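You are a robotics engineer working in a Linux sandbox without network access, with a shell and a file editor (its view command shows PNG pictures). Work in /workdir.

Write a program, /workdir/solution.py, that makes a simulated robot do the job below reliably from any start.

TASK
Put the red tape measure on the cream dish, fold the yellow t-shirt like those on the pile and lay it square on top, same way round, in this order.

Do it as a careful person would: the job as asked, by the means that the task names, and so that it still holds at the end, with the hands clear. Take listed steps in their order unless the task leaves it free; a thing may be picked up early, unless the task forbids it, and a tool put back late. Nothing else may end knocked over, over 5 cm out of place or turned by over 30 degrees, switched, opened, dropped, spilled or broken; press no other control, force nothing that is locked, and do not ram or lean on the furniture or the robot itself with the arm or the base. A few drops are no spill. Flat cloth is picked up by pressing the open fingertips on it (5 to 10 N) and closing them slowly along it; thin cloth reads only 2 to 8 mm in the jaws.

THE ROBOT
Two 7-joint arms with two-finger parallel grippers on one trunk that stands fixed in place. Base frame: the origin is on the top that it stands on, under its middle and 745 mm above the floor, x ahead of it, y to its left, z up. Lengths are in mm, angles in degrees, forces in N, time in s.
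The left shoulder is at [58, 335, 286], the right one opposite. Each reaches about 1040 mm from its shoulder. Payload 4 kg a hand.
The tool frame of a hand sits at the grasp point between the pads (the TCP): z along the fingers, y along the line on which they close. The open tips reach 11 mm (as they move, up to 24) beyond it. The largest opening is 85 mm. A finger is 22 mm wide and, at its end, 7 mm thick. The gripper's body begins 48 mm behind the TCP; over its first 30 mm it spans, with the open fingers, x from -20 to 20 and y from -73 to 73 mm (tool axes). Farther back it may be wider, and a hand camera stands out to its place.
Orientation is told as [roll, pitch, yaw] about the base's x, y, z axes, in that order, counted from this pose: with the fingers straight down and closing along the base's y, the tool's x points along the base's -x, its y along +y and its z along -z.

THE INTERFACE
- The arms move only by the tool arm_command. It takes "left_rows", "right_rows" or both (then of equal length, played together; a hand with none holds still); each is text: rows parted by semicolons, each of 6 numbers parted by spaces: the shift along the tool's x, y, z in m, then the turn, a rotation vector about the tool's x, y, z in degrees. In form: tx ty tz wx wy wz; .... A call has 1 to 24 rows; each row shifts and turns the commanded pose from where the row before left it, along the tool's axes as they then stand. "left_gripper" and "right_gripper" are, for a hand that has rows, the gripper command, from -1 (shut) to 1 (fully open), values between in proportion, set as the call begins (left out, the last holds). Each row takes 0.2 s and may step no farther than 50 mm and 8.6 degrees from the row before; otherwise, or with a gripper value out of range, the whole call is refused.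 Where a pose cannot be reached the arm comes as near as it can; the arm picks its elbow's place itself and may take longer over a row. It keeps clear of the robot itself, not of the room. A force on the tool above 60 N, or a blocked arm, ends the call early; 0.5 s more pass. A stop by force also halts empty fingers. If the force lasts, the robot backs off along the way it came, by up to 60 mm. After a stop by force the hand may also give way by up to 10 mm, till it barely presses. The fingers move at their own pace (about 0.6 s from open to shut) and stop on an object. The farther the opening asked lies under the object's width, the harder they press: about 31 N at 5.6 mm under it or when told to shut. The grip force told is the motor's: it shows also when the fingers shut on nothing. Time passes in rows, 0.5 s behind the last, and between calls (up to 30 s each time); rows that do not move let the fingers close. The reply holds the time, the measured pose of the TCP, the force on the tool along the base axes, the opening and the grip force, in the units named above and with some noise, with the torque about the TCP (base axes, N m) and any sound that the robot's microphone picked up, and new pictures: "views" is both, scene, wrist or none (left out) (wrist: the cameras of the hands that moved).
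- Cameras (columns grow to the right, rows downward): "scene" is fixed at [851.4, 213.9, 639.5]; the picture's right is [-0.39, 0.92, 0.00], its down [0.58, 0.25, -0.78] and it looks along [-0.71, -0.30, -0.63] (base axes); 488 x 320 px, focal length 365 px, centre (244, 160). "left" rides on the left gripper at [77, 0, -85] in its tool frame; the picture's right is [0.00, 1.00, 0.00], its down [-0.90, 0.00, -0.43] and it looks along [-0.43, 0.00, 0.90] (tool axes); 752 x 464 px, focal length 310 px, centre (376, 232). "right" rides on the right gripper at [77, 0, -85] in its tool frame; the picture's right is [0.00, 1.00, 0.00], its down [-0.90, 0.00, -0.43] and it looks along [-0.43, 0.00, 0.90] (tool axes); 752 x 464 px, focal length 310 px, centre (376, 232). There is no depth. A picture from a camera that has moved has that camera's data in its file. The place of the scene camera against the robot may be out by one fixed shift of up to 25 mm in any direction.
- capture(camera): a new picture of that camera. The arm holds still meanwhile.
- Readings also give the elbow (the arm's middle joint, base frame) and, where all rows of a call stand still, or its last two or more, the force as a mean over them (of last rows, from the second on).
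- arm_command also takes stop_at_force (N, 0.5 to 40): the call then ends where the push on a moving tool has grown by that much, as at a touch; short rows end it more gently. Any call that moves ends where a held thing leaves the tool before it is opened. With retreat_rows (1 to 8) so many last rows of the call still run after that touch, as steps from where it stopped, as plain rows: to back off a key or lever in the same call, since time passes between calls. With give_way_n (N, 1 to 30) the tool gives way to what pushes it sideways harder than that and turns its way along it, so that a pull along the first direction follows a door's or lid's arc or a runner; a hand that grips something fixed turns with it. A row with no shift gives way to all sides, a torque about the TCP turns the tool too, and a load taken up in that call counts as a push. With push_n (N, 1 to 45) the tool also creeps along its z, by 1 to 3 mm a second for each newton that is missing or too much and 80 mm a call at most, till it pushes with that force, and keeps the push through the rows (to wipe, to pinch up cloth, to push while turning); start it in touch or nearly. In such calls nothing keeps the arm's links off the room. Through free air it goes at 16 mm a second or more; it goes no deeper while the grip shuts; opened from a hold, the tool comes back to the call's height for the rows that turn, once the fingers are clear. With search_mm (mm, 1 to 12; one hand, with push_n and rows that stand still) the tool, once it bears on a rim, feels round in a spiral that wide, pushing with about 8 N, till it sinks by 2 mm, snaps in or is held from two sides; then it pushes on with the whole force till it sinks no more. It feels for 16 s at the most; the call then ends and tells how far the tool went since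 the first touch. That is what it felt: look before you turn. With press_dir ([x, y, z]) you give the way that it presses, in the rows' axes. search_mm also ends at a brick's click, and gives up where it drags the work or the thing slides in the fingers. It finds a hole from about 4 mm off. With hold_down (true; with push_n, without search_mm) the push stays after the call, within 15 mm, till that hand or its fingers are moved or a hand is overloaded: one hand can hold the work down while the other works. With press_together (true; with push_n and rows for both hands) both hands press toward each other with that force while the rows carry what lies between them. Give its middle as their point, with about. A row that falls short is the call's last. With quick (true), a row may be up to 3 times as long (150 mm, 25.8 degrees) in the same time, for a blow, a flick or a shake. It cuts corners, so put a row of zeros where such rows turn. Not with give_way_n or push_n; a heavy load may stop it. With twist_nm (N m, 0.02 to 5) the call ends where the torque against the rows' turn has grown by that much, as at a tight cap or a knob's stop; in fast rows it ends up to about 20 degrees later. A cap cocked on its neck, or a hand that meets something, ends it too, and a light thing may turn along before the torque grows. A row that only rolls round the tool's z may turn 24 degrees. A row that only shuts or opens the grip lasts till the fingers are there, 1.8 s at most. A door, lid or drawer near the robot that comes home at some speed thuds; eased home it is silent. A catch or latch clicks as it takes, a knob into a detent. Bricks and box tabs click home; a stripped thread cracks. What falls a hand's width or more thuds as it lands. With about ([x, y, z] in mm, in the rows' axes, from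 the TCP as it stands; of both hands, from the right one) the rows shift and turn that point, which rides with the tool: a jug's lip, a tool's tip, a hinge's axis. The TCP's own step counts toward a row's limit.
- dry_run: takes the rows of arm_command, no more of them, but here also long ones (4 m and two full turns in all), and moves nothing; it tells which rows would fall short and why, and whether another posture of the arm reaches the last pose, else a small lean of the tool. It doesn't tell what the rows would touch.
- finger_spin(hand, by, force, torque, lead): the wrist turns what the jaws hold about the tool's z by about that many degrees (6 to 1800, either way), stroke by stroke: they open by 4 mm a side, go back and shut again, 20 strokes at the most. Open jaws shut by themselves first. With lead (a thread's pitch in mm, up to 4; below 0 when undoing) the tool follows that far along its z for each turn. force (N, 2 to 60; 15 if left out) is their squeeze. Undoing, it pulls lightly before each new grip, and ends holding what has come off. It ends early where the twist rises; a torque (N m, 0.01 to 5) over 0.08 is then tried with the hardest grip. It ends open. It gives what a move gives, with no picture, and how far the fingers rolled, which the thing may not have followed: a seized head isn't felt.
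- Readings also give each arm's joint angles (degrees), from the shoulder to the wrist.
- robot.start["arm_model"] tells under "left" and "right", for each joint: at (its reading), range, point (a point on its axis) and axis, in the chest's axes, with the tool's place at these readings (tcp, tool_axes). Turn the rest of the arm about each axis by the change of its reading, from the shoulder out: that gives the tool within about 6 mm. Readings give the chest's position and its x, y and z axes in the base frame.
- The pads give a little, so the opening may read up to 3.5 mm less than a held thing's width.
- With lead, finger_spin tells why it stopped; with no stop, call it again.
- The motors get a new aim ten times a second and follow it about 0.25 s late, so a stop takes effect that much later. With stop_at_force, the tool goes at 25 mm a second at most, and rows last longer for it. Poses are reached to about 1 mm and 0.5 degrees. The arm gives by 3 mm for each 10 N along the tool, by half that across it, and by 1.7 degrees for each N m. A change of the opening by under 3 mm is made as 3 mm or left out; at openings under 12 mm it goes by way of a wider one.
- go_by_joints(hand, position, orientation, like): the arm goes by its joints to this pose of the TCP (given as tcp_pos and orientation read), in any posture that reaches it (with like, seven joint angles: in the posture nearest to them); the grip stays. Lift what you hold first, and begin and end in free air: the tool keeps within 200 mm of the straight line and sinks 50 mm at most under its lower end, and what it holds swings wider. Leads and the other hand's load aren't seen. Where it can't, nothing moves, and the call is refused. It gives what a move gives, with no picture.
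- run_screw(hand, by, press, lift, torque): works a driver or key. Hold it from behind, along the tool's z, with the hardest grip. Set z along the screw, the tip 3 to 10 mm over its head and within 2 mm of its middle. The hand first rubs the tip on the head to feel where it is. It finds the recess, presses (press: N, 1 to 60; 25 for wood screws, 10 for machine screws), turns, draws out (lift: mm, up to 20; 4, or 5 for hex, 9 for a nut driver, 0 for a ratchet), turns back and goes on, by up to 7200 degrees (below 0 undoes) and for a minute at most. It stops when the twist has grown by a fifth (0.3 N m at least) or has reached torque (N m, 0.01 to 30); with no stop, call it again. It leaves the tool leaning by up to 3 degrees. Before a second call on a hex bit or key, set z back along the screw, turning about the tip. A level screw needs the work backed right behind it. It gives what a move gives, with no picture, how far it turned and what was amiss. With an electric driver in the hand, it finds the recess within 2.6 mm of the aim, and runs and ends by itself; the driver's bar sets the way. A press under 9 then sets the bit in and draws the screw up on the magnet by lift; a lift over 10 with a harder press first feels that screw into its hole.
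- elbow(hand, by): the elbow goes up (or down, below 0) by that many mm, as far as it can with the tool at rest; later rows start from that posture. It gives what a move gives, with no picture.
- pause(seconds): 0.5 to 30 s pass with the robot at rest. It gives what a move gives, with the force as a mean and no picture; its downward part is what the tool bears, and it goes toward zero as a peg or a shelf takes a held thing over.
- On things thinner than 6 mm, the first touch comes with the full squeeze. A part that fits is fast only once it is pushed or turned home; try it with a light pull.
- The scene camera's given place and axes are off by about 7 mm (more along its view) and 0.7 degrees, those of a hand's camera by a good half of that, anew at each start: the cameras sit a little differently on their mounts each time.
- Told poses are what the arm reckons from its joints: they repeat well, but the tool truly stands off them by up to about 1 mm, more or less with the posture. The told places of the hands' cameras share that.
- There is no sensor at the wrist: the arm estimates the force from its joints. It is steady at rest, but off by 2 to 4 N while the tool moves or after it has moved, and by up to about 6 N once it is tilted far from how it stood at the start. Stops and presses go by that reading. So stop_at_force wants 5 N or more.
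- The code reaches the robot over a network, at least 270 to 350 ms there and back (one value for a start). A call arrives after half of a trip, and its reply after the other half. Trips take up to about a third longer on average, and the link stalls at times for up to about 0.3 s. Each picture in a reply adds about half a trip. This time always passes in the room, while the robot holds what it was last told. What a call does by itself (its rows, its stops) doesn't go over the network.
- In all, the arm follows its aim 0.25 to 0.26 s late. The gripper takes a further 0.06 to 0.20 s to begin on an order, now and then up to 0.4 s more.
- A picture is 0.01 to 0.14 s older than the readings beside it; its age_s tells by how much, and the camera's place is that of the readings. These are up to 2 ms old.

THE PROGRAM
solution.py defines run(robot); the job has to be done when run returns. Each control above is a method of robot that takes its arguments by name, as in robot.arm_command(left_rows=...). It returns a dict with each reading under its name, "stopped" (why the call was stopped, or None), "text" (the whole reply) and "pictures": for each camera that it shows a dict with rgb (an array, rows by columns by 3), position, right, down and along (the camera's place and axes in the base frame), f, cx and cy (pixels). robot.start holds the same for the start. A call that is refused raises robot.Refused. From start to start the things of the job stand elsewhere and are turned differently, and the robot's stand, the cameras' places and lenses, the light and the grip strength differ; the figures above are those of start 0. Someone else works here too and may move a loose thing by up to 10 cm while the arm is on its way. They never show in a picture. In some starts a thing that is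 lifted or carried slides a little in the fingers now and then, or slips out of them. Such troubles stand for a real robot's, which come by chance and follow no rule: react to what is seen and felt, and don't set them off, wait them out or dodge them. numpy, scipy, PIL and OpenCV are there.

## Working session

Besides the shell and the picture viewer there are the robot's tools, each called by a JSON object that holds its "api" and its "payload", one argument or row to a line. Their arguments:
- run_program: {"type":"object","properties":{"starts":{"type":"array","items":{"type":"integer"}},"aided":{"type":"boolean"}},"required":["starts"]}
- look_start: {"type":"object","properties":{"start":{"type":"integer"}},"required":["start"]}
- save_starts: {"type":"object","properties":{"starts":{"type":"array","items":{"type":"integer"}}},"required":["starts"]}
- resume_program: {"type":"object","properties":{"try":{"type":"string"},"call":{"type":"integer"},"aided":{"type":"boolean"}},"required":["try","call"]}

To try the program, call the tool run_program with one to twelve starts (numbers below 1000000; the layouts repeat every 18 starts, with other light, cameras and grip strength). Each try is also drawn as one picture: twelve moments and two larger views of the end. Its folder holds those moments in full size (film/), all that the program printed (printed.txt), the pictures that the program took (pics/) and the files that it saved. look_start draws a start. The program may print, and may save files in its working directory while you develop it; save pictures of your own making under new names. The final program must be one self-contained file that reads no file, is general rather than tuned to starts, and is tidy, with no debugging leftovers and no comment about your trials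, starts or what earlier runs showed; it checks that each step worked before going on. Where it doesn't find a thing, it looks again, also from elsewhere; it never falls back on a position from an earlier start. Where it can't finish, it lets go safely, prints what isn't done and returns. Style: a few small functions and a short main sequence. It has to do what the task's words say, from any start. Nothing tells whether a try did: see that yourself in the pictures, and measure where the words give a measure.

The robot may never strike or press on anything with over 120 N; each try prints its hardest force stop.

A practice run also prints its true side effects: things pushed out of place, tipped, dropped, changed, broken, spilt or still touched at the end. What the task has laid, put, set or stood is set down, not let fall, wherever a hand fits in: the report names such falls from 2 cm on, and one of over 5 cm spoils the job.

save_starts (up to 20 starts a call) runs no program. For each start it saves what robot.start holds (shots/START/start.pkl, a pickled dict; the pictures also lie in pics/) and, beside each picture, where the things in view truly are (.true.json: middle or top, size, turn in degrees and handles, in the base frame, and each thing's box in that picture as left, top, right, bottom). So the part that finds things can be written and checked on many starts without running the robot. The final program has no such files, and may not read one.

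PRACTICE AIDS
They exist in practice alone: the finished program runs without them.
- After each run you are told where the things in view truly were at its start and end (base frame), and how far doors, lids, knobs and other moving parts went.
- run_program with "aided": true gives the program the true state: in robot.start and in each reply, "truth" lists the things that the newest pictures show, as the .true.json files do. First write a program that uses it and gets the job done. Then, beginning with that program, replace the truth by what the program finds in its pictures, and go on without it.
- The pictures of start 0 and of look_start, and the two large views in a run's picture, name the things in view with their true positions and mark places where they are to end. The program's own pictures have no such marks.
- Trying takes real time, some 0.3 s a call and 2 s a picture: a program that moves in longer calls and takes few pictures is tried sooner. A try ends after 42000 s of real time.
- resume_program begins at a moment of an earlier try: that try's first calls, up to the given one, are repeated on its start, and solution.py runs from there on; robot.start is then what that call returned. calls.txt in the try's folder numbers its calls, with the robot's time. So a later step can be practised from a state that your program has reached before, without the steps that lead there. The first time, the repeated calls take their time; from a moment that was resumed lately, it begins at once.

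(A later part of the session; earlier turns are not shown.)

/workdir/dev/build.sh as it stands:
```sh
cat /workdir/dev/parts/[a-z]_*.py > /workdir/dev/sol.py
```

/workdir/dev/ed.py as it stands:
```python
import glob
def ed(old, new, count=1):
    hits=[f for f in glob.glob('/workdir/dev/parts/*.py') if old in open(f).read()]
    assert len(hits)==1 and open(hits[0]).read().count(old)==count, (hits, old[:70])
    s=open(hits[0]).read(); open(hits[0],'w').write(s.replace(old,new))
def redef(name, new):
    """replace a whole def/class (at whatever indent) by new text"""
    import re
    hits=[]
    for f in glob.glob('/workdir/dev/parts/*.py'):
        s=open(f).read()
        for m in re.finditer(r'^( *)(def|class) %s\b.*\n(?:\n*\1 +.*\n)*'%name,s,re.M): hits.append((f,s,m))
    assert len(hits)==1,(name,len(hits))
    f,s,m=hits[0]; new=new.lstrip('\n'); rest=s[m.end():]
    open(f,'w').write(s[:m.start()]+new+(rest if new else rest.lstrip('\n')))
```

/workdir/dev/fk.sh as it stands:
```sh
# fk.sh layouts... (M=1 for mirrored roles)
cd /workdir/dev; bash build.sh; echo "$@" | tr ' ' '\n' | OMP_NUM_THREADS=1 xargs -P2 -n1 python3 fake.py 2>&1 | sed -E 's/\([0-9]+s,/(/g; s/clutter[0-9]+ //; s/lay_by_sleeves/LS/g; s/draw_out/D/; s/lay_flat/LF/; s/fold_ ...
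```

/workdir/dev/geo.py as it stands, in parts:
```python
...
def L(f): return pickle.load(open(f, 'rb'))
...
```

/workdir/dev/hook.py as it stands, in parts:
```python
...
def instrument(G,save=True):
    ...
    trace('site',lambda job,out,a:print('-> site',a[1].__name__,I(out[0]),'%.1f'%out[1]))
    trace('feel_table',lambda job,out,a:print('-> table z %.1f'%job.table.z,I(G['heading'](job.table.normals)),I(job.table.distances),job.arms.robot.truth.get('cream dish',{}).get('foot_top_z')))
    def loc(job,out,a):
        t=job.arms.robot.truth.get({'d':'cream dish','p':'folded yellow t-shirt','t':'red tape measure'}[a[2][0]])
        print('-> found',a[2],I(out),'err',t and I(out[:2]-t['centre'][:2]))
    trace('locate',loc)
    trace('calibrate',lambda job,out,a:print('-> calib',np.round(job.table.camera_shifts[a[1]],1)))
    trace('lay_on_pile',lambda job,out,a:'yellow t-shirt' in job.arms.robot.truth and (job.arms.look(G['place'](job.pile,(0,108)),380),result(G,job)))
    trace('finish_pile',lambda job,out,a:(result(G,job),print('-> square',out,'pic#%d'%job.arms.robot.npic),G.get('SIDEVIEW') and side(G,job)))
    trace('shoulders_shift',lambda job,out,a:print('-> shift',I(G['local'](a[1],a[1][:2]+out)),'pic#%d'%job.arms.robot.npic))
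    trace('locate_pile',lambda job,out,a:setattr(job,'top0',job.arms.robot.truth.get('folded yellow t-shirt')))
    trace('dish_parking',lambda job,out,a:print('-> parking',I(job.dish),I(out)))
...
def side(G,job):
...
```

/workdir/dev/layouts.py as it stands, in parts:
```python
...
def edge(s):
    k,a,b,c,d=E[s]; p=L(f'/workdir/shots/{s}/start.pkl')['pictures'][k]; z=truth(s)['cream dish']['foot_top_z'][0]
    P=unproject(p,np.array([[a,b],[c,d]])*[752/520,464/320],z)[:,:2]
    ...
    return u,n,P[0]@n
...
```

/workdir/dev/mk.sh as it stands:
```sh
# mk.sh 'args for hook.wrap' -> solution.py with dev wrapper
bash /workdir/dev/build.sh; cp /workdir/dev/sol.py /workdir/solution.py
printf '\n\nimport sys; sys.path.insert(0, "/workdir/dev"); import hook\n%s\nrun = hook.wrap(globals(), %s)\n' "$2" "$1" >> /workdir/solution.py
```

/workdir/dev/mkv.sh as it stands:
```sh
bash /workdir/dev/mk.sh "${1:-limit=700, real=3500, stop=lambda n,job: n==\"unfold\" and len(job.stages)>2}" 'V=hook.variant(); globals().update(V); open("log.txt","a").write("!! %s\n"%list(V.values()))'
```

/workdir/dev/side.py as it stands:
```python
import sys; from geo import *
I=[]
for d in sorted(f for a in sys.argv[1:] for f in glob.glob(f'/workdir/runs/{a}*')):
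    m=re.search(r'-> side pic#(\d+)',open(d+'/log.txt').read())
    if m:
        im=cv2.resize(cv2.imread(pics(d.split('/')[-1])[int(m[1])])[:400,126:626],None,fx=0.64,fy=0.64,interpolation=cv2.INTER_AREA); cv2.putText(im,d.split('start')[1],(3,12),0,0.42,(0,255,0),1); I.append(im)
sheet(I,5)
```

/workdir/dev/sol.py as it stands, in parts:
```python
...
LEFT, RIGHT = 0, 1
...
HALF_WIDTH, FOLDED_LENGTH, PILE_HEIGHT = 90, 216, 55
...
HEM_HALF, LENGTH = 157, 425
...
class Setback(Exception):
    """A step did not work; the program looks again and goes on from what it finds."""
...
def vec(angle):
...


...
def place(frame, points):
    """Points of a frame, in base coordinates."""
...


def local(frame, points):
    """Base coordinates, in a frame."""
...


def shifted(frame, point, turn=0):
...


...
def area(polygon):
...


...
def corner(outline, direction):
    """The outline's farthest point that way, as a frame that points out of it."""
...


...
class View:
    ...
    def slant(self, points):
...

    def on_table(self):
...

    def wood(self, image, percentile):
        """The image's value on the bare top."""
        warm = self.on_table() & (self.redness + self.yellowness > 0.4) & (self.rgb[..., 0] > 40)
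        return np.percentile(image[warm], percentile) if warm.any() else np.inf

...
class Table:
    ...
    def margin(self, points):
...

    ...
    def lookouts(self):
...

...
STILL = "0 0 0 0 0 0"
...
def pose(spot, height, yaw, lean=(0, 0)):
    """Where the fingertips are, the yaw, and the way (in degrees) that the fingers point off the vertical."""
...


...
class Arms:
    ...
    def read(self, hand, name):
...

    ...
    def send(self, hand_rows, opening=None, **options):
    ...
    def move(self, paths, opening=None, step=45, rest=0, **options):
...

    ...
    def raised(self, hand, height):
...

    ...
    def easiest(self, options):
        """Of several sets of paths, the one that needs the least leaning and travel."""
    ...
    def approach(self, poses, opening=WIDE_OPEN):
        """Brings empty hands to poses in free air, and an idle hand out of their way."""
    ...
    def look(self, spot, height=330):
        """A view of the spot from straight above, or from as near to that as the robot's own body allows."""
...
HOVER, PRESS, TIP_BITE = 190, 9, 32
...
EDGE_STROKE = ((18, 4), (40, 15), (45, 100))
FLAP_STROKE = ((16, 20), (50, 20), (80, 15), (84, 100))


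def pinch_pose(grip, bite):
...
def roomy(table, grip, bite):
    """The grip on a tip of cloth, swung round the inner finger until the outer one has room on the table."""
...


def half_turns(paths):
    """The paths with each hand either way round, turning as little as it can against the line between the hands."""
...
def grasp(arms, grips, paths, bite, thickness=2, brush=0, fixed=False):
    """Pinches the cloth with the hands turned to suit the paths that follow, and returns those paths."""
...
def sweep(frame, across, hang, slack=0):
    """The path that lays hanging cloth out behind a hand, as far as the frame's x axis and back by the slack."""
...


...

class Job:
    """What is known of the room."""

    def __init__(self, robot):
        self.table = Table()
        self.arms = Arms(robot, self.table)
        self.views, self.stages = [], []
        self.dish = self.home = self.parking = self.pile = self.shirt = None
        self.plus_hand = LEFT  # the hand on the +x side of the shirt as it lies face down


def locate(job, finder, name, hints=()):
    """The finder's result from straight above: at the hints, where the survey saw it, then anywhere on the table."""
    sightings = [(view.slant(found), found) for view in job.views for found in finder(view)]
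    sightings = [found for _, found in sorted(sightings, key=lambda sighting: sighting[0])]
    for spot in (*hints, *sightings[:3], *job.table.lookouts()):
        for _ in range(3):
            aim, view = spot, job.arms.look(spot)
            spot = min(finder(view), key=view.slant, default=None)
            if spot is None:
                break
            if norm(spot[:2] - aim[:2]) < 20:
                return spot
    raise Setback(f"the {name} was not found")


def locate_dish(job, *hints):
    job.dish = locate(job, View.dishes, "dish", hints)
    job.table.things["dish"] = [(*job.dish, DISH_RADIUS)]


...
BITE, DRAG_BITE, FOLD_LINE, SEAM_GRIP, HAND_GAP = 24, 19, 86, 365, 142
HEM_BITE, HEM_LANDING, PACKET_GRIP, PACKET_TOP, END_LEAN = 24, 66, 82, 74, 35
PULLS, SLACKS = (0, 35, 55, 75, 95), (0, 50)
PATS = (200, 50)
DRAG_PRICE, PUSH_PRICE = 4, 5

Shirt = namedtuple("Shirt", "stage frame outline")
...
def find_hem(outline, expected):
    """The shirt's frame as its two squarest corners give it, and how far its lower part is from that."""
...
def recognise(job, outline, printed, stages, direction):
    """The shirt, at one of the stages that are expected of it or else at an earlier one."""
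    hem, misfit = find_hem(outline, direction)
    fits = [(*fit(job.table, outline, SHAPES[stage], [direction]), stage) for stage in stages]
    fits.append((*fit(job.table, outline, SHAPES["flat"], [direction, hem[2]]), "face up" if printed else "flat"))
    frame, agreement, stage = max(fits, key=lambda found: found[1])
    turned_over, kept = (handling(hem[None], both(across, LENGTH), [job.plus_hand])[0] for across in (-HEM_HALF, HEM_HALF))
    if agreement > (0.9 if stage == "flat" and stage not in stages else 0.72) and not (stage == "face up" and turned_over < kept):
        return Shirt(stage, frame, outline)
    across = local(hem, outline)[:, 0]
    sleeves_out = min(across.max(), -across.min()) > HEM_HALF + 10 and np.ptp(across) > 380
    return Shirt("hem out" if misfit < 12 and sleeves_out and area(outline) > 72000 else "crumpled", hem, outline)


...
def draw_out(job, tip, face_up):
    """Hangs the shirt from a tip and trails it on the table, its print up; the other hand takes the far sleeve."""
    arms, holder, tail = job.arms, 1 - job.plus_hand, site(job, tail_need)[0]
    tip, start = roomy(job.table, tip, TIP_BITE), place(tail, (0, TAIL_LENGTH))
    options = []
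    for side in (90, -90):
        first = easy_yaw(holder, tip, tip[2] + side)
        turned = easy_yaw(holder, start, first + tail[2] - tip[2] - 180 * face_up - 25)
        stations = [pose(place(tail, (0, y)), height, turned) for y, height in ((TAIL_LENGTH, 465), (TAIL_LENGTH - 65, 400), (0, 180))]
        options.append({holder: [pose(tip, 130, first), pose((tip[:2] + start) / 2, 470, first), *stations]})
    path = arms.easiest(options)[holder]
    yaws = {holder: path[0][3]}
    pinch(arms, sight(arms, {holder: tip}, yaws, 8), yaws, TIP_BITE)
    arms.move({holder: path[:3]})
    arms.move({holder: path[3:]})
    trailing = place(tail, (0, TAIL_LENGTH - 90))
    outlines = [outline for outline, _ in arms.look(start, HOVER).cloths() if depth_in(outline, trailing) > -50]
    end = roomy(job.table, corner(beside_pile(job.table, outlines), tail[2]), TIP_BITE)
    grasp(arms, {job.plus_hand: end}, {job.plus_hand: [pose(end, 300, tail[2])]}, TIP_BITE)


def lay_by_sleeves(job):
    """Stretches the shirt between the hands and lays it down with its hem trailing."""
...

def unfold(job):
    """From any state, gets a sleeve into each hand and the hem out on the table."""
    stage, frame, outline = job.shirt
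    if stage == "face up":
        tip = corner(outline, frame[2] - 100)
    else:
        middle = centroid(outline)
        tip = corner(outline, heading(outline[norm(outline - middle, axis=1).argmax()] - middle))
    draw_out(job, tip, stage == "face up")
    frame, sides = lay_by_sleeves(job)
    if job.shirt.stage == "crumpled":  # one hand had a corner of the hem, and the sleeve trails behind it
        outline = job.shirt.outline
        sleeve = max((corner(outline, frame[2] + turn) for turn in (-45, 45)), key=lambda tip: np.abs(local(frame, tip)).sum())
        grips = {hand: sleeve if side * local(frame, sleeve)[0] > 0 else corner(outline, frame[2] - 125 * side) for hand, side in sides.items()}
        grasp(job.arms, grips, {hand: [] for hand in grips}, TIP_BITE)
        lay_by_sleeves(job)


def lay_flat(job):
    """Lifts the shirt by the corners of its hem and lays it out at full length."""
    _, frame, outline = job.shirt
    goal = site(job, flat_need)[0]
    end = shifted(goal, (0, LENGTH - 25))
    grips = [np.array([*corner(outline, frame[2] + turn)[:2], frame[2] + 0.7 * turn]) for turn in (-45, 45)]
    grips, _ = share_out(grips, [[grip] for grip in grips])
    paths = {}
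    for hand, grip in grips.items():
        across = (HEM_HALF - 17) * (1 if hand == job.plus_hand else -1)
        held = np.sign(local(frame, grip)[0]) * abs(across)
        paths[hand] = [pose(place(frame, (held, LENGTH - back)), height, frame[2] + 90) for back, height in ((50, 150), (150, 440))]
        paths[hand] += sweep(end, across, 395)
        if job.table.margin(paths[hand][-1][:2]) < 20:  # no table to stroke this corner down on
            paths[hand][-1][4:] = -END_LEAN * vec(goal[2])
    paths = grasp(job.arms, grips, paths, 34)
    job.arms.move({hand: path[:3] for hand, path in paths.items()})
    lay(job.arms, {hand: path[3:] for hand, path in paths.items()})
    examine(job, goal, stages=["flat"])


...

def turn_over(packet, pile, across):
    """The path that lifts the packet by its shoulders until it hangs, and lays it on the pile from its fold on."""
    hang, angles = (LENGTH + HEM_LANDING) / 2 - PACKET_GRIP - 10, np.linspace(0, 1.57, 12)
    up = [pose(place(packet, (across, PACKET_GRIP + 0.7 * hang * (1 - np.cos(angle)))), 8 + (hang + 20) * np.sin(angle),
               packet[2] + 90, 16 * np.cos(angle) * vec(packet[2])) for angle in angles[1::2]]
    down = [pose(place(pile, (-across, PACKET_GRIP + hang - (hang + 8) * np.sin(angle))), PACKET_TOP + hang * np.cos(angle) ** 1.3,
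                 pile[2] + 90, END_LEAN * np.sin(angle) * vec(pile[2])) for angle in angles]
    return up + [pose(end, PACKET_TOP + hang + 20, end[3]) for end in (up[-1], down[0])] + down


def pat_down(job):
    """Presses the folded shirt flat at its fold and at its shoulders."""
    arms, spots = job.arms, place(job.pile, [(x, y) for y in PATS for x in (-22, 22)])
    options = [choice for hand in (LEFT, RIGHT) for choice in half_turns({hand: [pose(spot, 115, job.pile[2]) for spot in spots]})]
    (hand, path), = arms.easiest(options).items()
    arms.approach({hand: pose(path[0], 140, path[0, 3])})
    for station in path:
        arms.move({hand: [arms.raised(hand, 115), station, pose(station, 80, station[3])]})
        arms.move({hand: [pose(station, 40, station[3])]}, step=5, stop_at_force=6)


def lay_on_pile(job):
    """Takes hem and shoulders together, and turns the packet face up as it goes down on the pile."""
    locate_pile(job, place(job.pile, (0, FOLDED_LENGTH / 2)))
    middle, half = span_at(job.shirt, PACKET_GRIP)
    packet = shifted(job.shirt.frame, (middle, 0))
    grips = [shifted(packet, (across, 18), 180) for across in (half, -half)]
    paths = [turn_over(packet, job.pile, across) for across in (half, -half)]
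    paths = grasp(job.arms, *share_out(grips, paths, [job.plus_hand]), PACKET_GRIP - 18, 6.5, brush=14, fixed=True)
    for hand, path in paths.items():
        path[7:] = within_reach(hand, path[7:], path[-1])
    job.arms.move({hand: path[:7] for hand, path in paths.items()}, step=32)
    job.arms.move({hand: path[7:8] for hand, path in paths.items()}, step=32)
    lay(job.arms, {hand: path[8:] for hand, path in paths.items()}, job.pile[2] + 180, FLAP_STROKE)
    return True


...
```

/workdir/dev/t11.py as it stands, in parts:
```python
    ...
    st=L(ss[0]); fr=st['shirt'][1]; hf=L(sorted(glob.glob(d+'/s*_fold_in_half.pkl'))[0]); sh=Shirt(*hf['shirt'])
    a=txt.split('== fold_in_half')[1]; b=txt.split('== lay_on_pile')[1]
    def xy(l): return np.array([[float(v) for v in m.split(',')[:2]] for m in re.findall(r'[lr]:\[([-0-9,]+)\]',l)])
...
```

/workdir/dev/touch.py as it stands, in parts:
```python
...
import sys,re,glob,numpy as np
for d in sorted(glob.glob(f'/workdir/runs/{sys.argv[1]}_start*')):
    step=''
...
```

View /workdir/dev/v.png

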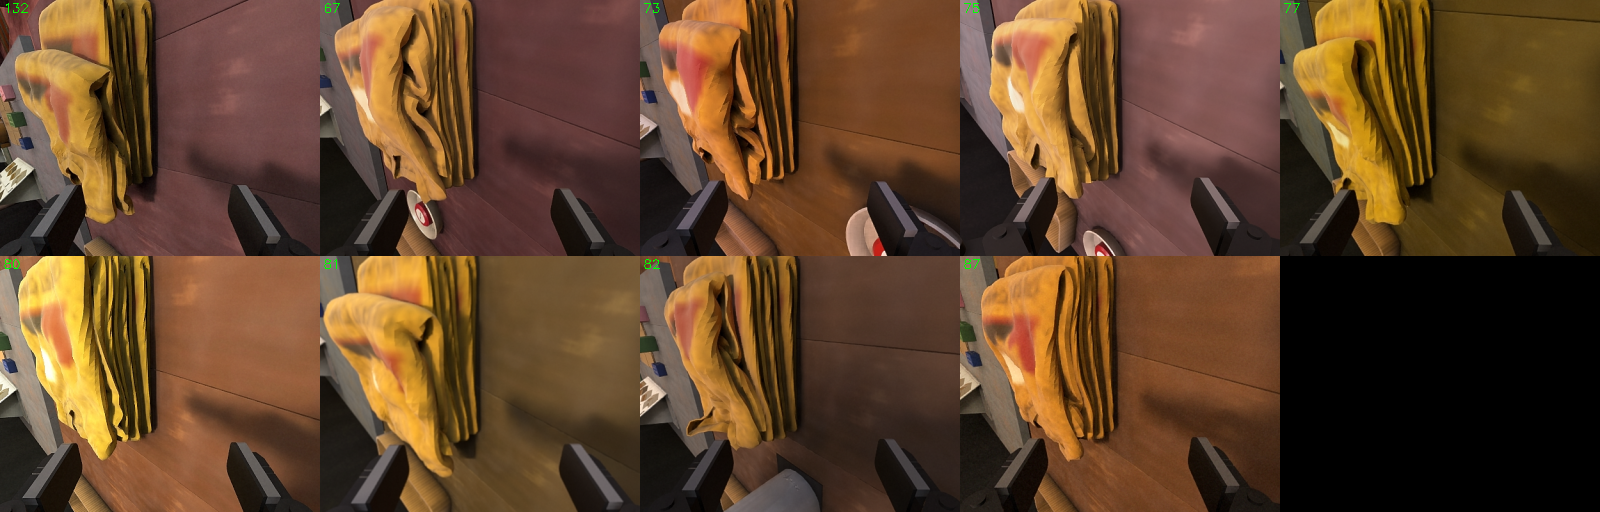

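```bash
cd /workdir/dev; cat > t17.py <<'EOF'
# transfer: fingertips and leans in the pile's frame
import sys; sys.path.insert(0,'/workdir/dev')
from sol import *
from geo import *
I=lambda a:str(np.round(np.asarray(a,float)).astype(int).tolist()).replace(' ','')
for d in sorted(glob.glob(f'/workdir/runs/{sys.argv[1]}_start*')):
    txt=open(d+'/log.txt').read(); ss=sorted(glob.glob(d+'/s*_finish_pile.pkl'))
    if not ss: continue
    st=L(ss[0]); pile=st['job']['pile']; b=txt.split('== lay_on_pile')[1]
    ls=[l for l in b.split('\n') if ' t=' in l]; k=max(i for i,l in enumerate(ls[:22]) if 'push_n' in l)
    out=[]
    for l in (ls[k+2],ls[k+3]):
        for h,p,o,w in re.findall(r'([lr]):(\[.*?\])(\[.*?\]).*? w(\S+)',l):
            f=Rotation.from_euler('xyz',eval(o),degrees=True).apply([0,0,-1]); tip=np.array(eval(p))+24*f
            out.append(h+I([*local(pile,tip),tip[2]-st['table']['z']])+I(np.degrees(np.arcsin(local(pile,pile[:2]+f[:2])))))
        out.append('|')
    print(d.split('start')[1],ls[0].split()[1],ls[k].split()[0],re.findall(r' w(\S+)',ls[k]),*out)
EOF
python3 t17.py 039; cat x2.py
```

```text
132 186 198 ['8.0', '8.8'] l[-71,235,248][-17,17] r[70,234,249][-26,-8] | l[-73,75,73][-1,34] r[70,74,79][-33,13] |
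67 196 208 ['7.7', '8.3'] l[-71,235,247][-5,9] r[70,234,246][-32,7] | l[-71,74,73][0,35] r[71,73,76][-22,27] |
73 209 221 ['7.6', '7.6'] l[-71,238,250][-3,5] r[73,237,247][-13,-2] | l[-72,75,74][-1,35] r[70,75,74][-21,28] |
75 176 188 ['8.0', '8.0'] l[-72,236,248][0,0] r[70,236,247][-17,4] | l[-71,74,73][-1,35] r[70,74,76][-14,31] |
77 222 234 ['8.8', '8.5'] l[-71,235,247][4,0] r[71,235,248][-6,2] | l[-70,73,73][4,36] r[70,75,74][-4,30] |
80 186 198 ['6.8', '7.2'] l[-71,235,248][-6,10] r[71,234,250][-24,2] | l[-70,74,73][0,35] r[70,74,73][-17,28] |
81 220 233 ['8.4', '7.5'] l[-71,237,248][0,-1] r[70,236,243][-30,6] | l[-71,74,75][0,35] r[72,75,76][-25,26] |
82 224 238 ['8.6', '7.4'] l[-71,237,250][16,-6] r[71,237,246][-16,7] | l[-71,72,74][2,2] r[70,74,73][-26,22] |
87 193 205 ['8.5', '9.2'] l[-71,236,250][-12,11] r[71,235,248][-28,0] | l[-72,74,75][0,35] r[70,75,74][-26,22] |
V = hook.variant()
def test(job):
    print(V); arms=job.arms; frame=job.shirt.frame; bite=V['bite']; r=arms.robot
    def show():
        for h in V.get('cams',['left']): r.capture(camera=h)
        t=r.truth['yellow t-shirt']; q=np.array([*t['own_corners'][:2],t['neck']]); print('-> y',local(frame,q)[:,1].round(),'z',q[:,2].round()+9,'w',[float(arms.read(h,'gripper_width')) for h in (0,1)],'tcp',[float(arms.read(h,'tcp_pos')[2]) for h in (0,1)],'F',[round(arms.read(h,'wrist_force')[2]) for h in (0,1)])
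    grips={h:shifted(frame,(middle_at(job.shirt,70)+77*SIDE[h],22),180) for h in (0,1)}; yaws={0:277,1:277}
    grips=sight(arms,grips,yaws,8,True); print('-> grips',local(frame,np.array(list(grips.values()))).round())
    def jaws(hand,width,height=0):
        tilt=-vec(grips[hand][2])*min(V.get('cap',16),np.degrees(np.arctan2(V['gap'],width+7)))
        return pose(place(grips[hand],(0,width/2-bite)),3+height,yaws[hand],tilt)
    widths=V['w']
    arms.move({h:[jaws(h,widths[0],z) for z in (90,28,10,1)] for h in grips},widths[0])
    arms.stay(grips,5,push_n=V['press']); show()
    for wider,width in zip(widths,widths[1:]):
        steps={h:arms.poses[h]+np.linspace(0,jaws(h,max(width,8))-jaws(h,wider),2) for h in grips}
        arms.send({h:rows(s)+["0 0 0 0 0 0"] for h,s in steps.items()},width,push_n=V['press']); show()
    arms.move({h:[arms.poses[h]+pose(15*vec(frame[2]),70,0)] for h in grips},step=25); show()
```

```bash
cd /workdir/dev
cat > t18.py <<'EOF'
import sys; sys.path.insert(0,'/workdir/dev')
from sol import *
from geo import *
for f in sorted(glob.glob('/workdir/runs/0[23]*/e*.pkl')):
    st=L(f); stage,fr,ol=st['shirt'][:3]; t=st['truth'].get('yellow t-shirt')
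    if stage not in('crumpled','hem out') or not t or area(ol)<42000: continue
    hem,mis=find_hem(ol,fr[2]); c=local(hem,np.array(t['own_corners'][:2])); err=np.abs(np.abs(c)-[150,420]).max(); a=local(hem,ol)[:,0]
    if stage=='crumpled' or err>25 or mis>8: print(f[14:].replace('start',''),stage,'mis %.1f err %.0f area %.0f'%(mis,err,area(ol)/1000),int(a.min()),int(a.max()))
EOF
python3 t18.py
```

```text
025_15/e074.pkl hem out mis 8.1 err 9 area 100 -262 201
025_17/e178.pkl crumpled mis 21.1 err 92 area 63 -258 174
025_2/e155.pkl hem out mis 9.8 err 134 area 64 -218 203
025_2/e172.pkl hem out mis 9.9 err 132 area 64 -207 160
025_2/e192.pkl hem out mis 8.0 err 72 area 114 -196 270
025_5/e133.pkl hem out mis 9.4 err 166 area 63 -184 158
025_5/e158.pkl hem out mis 10.8 err 215 area 119 -238 196
025_5/e178.pkl crumpled mis 14.0 err 191 area 124 -231 208
025_6/e120.pkl hem out mis 10.9 err 178 area 69 -174 202
025_6/e138.pkl hem out mis 9.1 err 143 area 83 -164 175
025_6/e157.pkl hem out mis 5.5 err 126 area 102 -154 165
025_6/e175.pkl hem out mis 6.7 err 130 area 102 -161 162
025_9/e163.pkl crumpled mis 17.8 err 93 area 64 -236 189
025_9/e194.pkl hem out mis 10.8 err 175 area 68 -193 212
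036_22/e113.pkl hem out mis 7.6 err 286 area 99 -206 232
036_22/e124.pkl hem out mis 8.0 err 300 area 106 -221 232
036_22/e135.pkl hem out mis 7.5 err 288 area 106 -215 241
036_22/e145.pkl hem out mis 7.6 err 282 area 100 -208 228
036_22/e156.pkl hem out mis 6.0 err 294 area 106 -222 241
036_22/e167.pkl hem out mis 7.1 err 301 area 106 -223 230
036_22/e195.pkl crumpled mis 14.5 err 113 area 96 -186 192
036_23/e207.pkl crumpled mis 17.5 err 145 area 82 -165 177
036_23/e245.pkl crumpled mis 9.5 err 218 area 72 -192 181
036_25/e095.pkl crumpled mis 12.6 err 197 area 64 -206 205
036_25/e115.pkl crumpled mis 12.6 err 258 area 66 -198 231
036_25/e134.pkl crumpled mis 10.9 err 257 area 65 -215 214
036_25/e152.pkl crumpled mis 10.4 err 256 area 64 -218 213
036_25/e165.pkl crumpled mis 10.8 err 257 area 65 -217 213
036_25/e198.pkl crumpled mis 13.3 err 55 area 47 -184 161
036_25/e215.pkl crumpled mis 11.6 err 23 area 56 -223 158
036_25/e244.pkl crumpled mis 14.6 err 255 area 78 -220 192
036_27/e181.pkl crumpled mis 8.3 err 21 area 86 -222 149
036_27/e201.pkl crumpled mis 18.2 err 69 area 83 -200 181
036_27/e231.pkl crumpled mis 11.2 err 10 area 88 -234 148
036_27/e251.pkl crumpled mis 19.0 err 58 area 82 -208 192
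038_58/e107.pkl hem out mis 8.2 err 16 area 104 -243 208
039_104/e103.pkl crumpled mis 5.2 err 17 area 67 -161 234
039_104/e128.pkl crumpled mis 21.2 err 337 area 100 -168 257
039_104/e161.pkl crumpled mis 12.7 err 259 area 84 -241 200
039_104/e186.pkl crumpled mis 19.2 err 292 area 94 -239 193
039_77/e112.pkl crumpled mis 21.1 err 309 area 108 -197 250
```

```bash
cd /workdir/dev; cat > e.py <<'EOF'
from ed import *
ed('''    across = local(hem, outline)[:, 0]
    sleeves_out = min(across.max(), -across.min()) > HEM_HALF + 10 and np.ptp(across) > 380
    return Shirt("hem out" if misfit < 12 and sleeves_out and area(outline) > 72000 else "crumpled", hem, outline)
''','''    hem_out = misfit < (12 if area(outline) > 75000 else 9) and np.ptp(local(hem, outline)[:, 0]) > 2 * HEM_HALF + 50
    return Shirt("hem out" if hem_out else "crumpled", hem, outline)
''')
ed('''        warm = self.on_table() & (self.redness + self.yellowness > 0.4) & (self.rgb[..., 0] > 40)
''','''        warmth = (self.redness + self.yellowness) * self.on_table() * (self.rgb[..., 0] > 40)
        warm = warmth > np.clip(np.percentile(warmth, 99) / 4, 0.2, 0.4)
''')
redef('locate','''
def locate(job, finder, name, hints=()):
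    """The finder's result from above: at the hints, where the survey saw it, then anywhere on the table."""
    def seen_from(spot):
        view = job.arms.look(spot)
        return sorted(finder(view), key=view.slant)

    sightings = [(view.slant(found), found) for view in job.views for found in finder(view)]
    sightings = [found for _, found in sorted(sightings, key=lambda sighting: sighting[0])]
    for spot in (*hints, *sightings[:3], *job.table.lookouts()):
        for _ in range(3):
            found = seen_from(spot) or seen_from(spot[:2] - (0, np.copysign(OUT_OF_GLARE, spot[1])))
            if not found:
                break
            if norm(found[0][:2] - spot[:2]) < 20:
                return found[0]
            spot = found[0]
    raise Setback(f"the {name} was not found")
''')
ed('''class Job:
''','''OUT_OF_GLARE = 240


class Job:
''')
ed('''    if job.shirt.stage == "crumpled":  # one hand had a corner of the hem, and the sleeve trails behind it
        outline = job.shirt.outline
        sleeve = max((corner(outline, frame[2] + turn) for turn in (-45, 45)), key=lambda tip: np.abs(local(frame, tip)).sum())
        grips = {hand: sleeve if side * local(frame, sleeve)[0] > 0 else corner(outline, frame[2] - 125 * side) for hand, side in sides.items()}
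        grasp(job.arms, grips, {hand: [] for hand in grips}, TIP_BITE)
        lay_by_sleeves(job)
''','''    for _ in range(3):
        if job.shirt.stage == "crumpled":
            change_grip(job, frame, sides)
            frame, sides = lay_by_sleeves(job)
''')
ed('''def unfold(job):
''','''def change_grip(job, frame, sides):
    """One hand had no sleeve: it takes the tip that trails behind it, and the other hand takes what it had."""
    outline = job.shirt.outline
    sleeve = max((corner(outline, frame[2] + turn) for turn in (-45, 45)), key=lambda tip: np.abs(local(frame, tip)).sum())
    grips = {hand: sleeve if side * local(frame, sleeve)[0] > 0 else corner(outline, frame[2] - 125 * side) for hand, side in sides.items()}
    grasp(job.arms, {hand: roomy(job.table, grip, TIP_BITE) for hand, grip in grips.items()}, {hand: [] for hand in grips}, TIP_BITE)


def unfold(job):
''')
ed('''    arms.move({holder: path[:3]})
    arms.move({holder: path[3:]})
''','''    arms.move({holder: path[:2]})
    arms.send({holder: SHAKE}, quick=True)
    arms.move({holder: path[2:3]})
    arms.move({holder: path[3:]})
''')
ed('''FLAP_STROKE = ((16, 20), (50, 20), (80, 15), (84, 100))
''','''FLAP_STROKE = ((16, 20), (50, 20), (80, 15), (84, 100))
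SHAKE = ["0 0 0.08 0 0 0", "0 0 -0.08 0 0 0", STILL] * 3
''')
redef('turn_over','''
def turn_over(packet, pile, across):
    """The path that lifts the packet by its shoulders until it hangs, and draws it on to the pile over its far edge."""
    up = [pose(place(packet, (across, PACKET_GRIP + 107 * (1 - np.cos(angle)))), 8 + 173 * np.sin(angle),
               packet[2] + 90, 16 * np.cos(angle) * vec(packet[2])) for angle in np.linspace(0.14, 1.57, 6)]
    down = [pose(place(pile, (-across, along)), height, pile[2] + 90, lean * vec(pile[2])) for along, height, lean in ON_TO_PILE]
    return up + [pose(up[-1], down[0][2], up[-1][3])] + down
''')
ed('''HEM_BITE, HEM_LANDING, PACKET_GRIP, PACKET_TOP, END_LEAN = 24, 66, 82, 74, 35
''','''HEM_BITE, HEM_LANDING, PACKET_GRIP, END_LEAN = 24, 66, 82, 35
# The packet's way on to the pile: how far along the pile, how high, and how far the fingers lean back.
ON_TO_PILE = ((270, 245, 0), (272, 195, 0), (216, 190, 6), (170, 176, 16), (127, 146, 26), (98, 106, 33), (85, 74, 35))
''')
redef('pat_down','''
def pat_down(job, frame, lengths, base):
    """Presses the folded shirt flat across its width at these lengths; it lies at the base's height."""
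    arms, spots = job.arms, place(frame, [(x, y) for y in lengths for x in PATS_ACROSS])
    options = [choice for hand in (LEFT, RIGHT) for choice in half_turns({hand: [pose(spot, base + 60, frame[2]) for spot in spots]})]
    (hand, path), = arms.easiest(options).items()
    arms.approach({hand: pose(path[0], 140, path[0, 3])})
    for station in path:
        arms.move({hand: [arms.raised(hand, base + 60), station, pose(station, base + 25, station[3])]})
        arms.move({hand: [pose(station, base / 2, station[3])]}, step=5, stop_at_force=PAT_FORCE)
''')
ed('''PATS = (200, 50)
''','''PATS, PATS_ACROSS, PAT_FORCE, CREASE = (200, 50), (-22, 22), 6, ()
''')
ed('''    pat_down(job)
''','''    pat_down(job, job.pile, PATS, PILE_HEIGHT)
''')
ed('''    packet = shifted(job.shirt.frame, (middle, 0))
''','''    packet = shifted(job.shirt.frame, (middle, 0))
    if CREASE:
        pat_down(job, packet, np.percentile(local(packet, job.shirt.outline)[:, 1], 90) - np.array(CREASE), 0)
''')
EOF
python3 e.py; bash fk.sh 6 7 10 17; python3 - <<'EOF'
v=[{},{"CREASE":(16,),"PAT_FORCE":12},{"PAT_FORCE":12,"PATS":(204,165,125,50)}]*4
open('queue.txt','w').write(''.join(repr(x)+'\n' for x in v))
EOF
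sed -i "s/G.get('SIDEVIEW')/G.get('SIDEVIEW',1)/" hook.py; bash mkv.sh
```

```text
                                           ~^^^^^^^^
                                           ~^^^^^^^^
                                           ~^^^^^^^^
                                           ~^^^^^^^^
              ~~~~~~~~~~~~~~~~~~~~~~^^^^^^^^^^^^^^^^^^^
              ~~~~~~~~~~~~~~~~~~~~~~^^^^^^^^^^^^^^^^^^^
              ~~~~~~~~~~~~~~~~~~~~~~^^^^^^^^^^^^^^^^^^^
              ~~~~~~~~~~~~~~~~~~~~~~^^^^^^^^^^^^^^^^^^^
           ^^^^^^^^^^^^^^^^^^^^^^^^^^^^^^^^^^^^^^^^^^^^^^^^^^^^^^^^
           ^^^^^^^^^^^^^^^^^^^^^^^^^^^^^^^^^^^^^^^^^^^^^^^^^^^^^^^^
           ^^^^^^^^^^^^^^^^^^^^^^^^^^^^^^^^^^^^^^^^^^^^^^^^^^^^^^^^
           ^^^^^^^^^^^^^^^^^^^^^^^^^^^^^^^^^^^^^^^^^^^^^^^^^^^^^^^^
       ~~~~~~~~~~~~~^^^^^
       ~~~~~~~~~~~~~^^^^^
       ~~~~~~~~~~~~~^^^^^
       ~~~~~~~~~~~~~^^^^^
    D(job,tip,stage == "face up")
    D(job,tip,stage == "face up")
    D(job,tip,stage == "face up")
    D(job,tip,stage == "face up")
    arms.send({holder: SHAKE},quick=True)
    arms.send({holder: SHAKE},quick=True)
    arms.send({holder: SHAKE},quick=True)
    arms.send({holder: SHAKE},quick=True)
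    assert len(r)<=24 and norm(r[i,:3])<=.05 and norm(r[i,3:])<=8.6,r[i]
    assert len(r)<=24 and norm(r[i,:3])<=.05 and norm(r[i,3:])<=8.6,r[i]
    assert len(r)<=24 and norm(r[i,:3])<=.05 and norm(r[i,3:])<=8.6,r[i]
    assert len(r)<=24 and norm(r[i,:3])<=.05 and norm(r[i,3:])<=8.6,r[i]
    if advance_shirt(job): sol.pat_down(job); break
    if advance_shirt(job): sol.pat_down(job); break
    if advance_shirt(job): sol.pat_down(job); break
    if advance_shirt(job): sol.pat_down(job); break
    r=job.arms.robot; r.lean=0; t=r.t; out=f(job,*a)
    r=job.arms.robot; r.lean=0; t=r.t; out=f(job,*a)
    r=job.arms.robot; r.lean=0; t=r.t; out=f(job,*a)
    r=job.arms.robot; r.lean=0; t=r.t; out=f(job,*a)
    self.take(self.robot.arm_command(**call,**options))
    self.take(self.robot.arm_command(**call,**options))
    self.take(self.robot.arm_command(**call,**options))
    self.take(self.robot.arm_command(**call,**options))
    unfold(job)
    unfold(job)
    unfold(job)
    unfold(job)
    ~~~~~~^^^^^
    ~~~~~~^^^^^
    ~~~~~~^^^^^
    ~~~~~~^^^^^
    ~~~~~~~~^^^^^^^^^^^^^^^^^^^^^^^^^^^^^^
    ~~~~~~~~^^^^^^^^^^^^^^^^^^^^^^^^^^^^^^
    ~~~~~~~~^^^^^^^^^^^^^^^^^^^^^^^^^^^^^^
    ~~~~~~~~^^^^^^^^^^^^^^^^^^^^^^^^^^^^^^
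    ~~~~~~~~~^^^^^^^^^^^^^^^^^^^^^^^^^^^^^
    ~~~~~~~~~^^^^^^^^^^^^^^^^^^^^^^^^^^^^^
    ~~~~~~~~~^^^^^^^^^^^^^^^^^^^^^^^^^^^^^
    ~~~~~~~~~^^^^^^^^^^^^^^^^^^^^^^^^^^^^^
  File "/workdir/dev/fake.py",line 17,in arm_command
  File "/workdir/dev/fake.py",line 17,in arm_command
  File "/workdir/dev/fake.py",line 17,in arm_command
  File "/workdir/dev/fake.py",line 17,in arm_command
  File "/workdir/dev/fake.py",line 39,in g
  File "/workdir/dev/fake.py",line 39,in g
  File "/workdir/dev/fake.py",line 39,in g
  File "/workdir/dev/fake.py",line 39,in g
  File "/workdir/dev/fake.py",line 55,in <module>
  File "/workdir/dev/fake.py",line 55,in <module>
  File "/workdir/dev/fake.py",line 55,in <module>
  File "/workdir/dev/fake.py",line 55,in <module>
  File "/workdir/dev/sol.py",line 1151,in D
  File "/workdir/dev/sol.py",line 1151,in D
  File "/workdir/dev/sol.py",line 1151,in D
  File "/workdir/dev/sol.py",line 1151,in D
  File "/workdir/dev/sol.py",line 1198,in unfold
  File "/workdir/dev/sol.py",line 1198,in unfold
  File "/workdir/dev/sol.py",line 1198,in unfold
  File "/workdir/dev/sol.py",line 1198,in unfold
  File "/workdir/dev/sol.py",line 1375,in advance_shirt
  File "/workdir/dev/sol.py",line 1375,in advance_shirt
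  File "/workdir/dev/sol.py",line 1375,in advance_shirt
  File "/workdir/dev/sol.py",line 1375,in advance_shirt
  File "/workdir/dev/sol.py",line 605,in send
  File "/workdir/dev/sol.py",line 605,in send
  File "/workdir/dev/sol.py",line 605,in send
  File "/workdir/dev/sol.py",line 605,in send
AssertionError: [0.   0.   0.08 0.   0.   0.  ]
AssertionError: [0.   0.   0.08 0.   0.   0.  ]
AssertionError: [0.   0.   0.08 0.   0.   0.  ]
AssertionError: [0.   0.   0.08 0.   0.   0.  ]
Traceback (most recent call last):
Traceback (most recent call last):
Traceback (most recent call last):
Traceback (most recent call last):
```

```bash
cd /workdir/dev; sed -i 's/norm(r\[i,:3\])<=.05 and/norm(r[i,:3])<=(.15 if k.get("quick") else .05) and/; s/sol.pat_down(job); break/sol.pat_down(job,job.pile,PATS,PILE_HEIGHT); break/' fake.py; grep -n "def arm_command" fake.py; sed -i 's/| sort -n$/| sort -n | uniq | tail -20/' fk.sh; python3 - <<'EOF'
from ed import *
ed('["0 0 0.08 0 0 0", "0 0 -0.08 0 0 0", STILL] * 3','["0 0 0.09 0 0 0", STILL, "0 0 -0.09 0 0 0", STILL] * 3')
EOF
bash fk.sh 6 7 10 17
```

```text
13:    def arm_command(s,**k):
6 cpu=13 park[390,437]>[390,437] tail[174,-59,18]:0 D(L17) hem_out[151,231,318]:0 LS(L12) flat[521,187,214]:1 LF(L30) FS(L12) FS(L6) FH(L20) LP(L50)
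7 cpu=16 park[39,174]>[39,174] tail[304,-426,114]:0 D(L14) hem_out[-114,55,349]:17 LS(L27) flat[319,-259,102]:27 LF(L35) FS(L22) MR(L17) FS(L17) MR(L16) FH(L22) LP(L52)
10 cpu=17 park[40,203]>[40,203] tail[339,-183,91]:0 D(L15) hem_out[-10,-319,0]:1 LS(L10) flat[355,-235,106]:10 LF(L30) FS(L21) MR(L15) FS(L14) MR(L8) FH(L19) LP(L41)
17 cpu=19 park[503,-161]>[503,-161] tail[419,171,248]:0 D(L12) hem_out[106,258,-16]:0 LS(L12) flat[252,298,310]:5 LF(L13) FS(L6) MR(L9) FS(L10) FH(L11) LP(L50)
```

```bash
cd /workdir/dev; python3 - <<'EOF'
from ed import *
ed('''        paths[hand] += sweep(end, across, 395)
        if job.table.margin(paths[hand][-1][:2]) < 20:  # no table to stroke this corner down on
            paths[hand][-1][4:] = -END_LEAN * vec(goal[2])
''','''        off_table = np.clip(15 - job.table.margin(place(end, (across, 0))), 0, 30)
        paths[hand] += sweep(end, across - np.copysign(off_table, across), 395)
''')
ed('HEM_BITE, HEM_LANDING, PACKET_GRIP, END_LEAN = 24, 66, 82, 35','HEM_BITE, HEM_LANDING, PACKET_GRIP = 24, 66, 82')
EOF
bash fk.sh 7; bash mkv.sh; wc -l queue.txt; rm -rf parts_040; cp -r parts parts_040
```

```text
7 cpu=16 park[39,174]>[39,174] tail[304,-426,114]:0 D(L14) hem_out[-114,55,349]:17 LS(L27) flat[319,-259,102]:27 LF(L30) FS(L22) MR(L17) FS(L17) MR(L16) FH(L22) LP(L52)
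12 queue.txt
```

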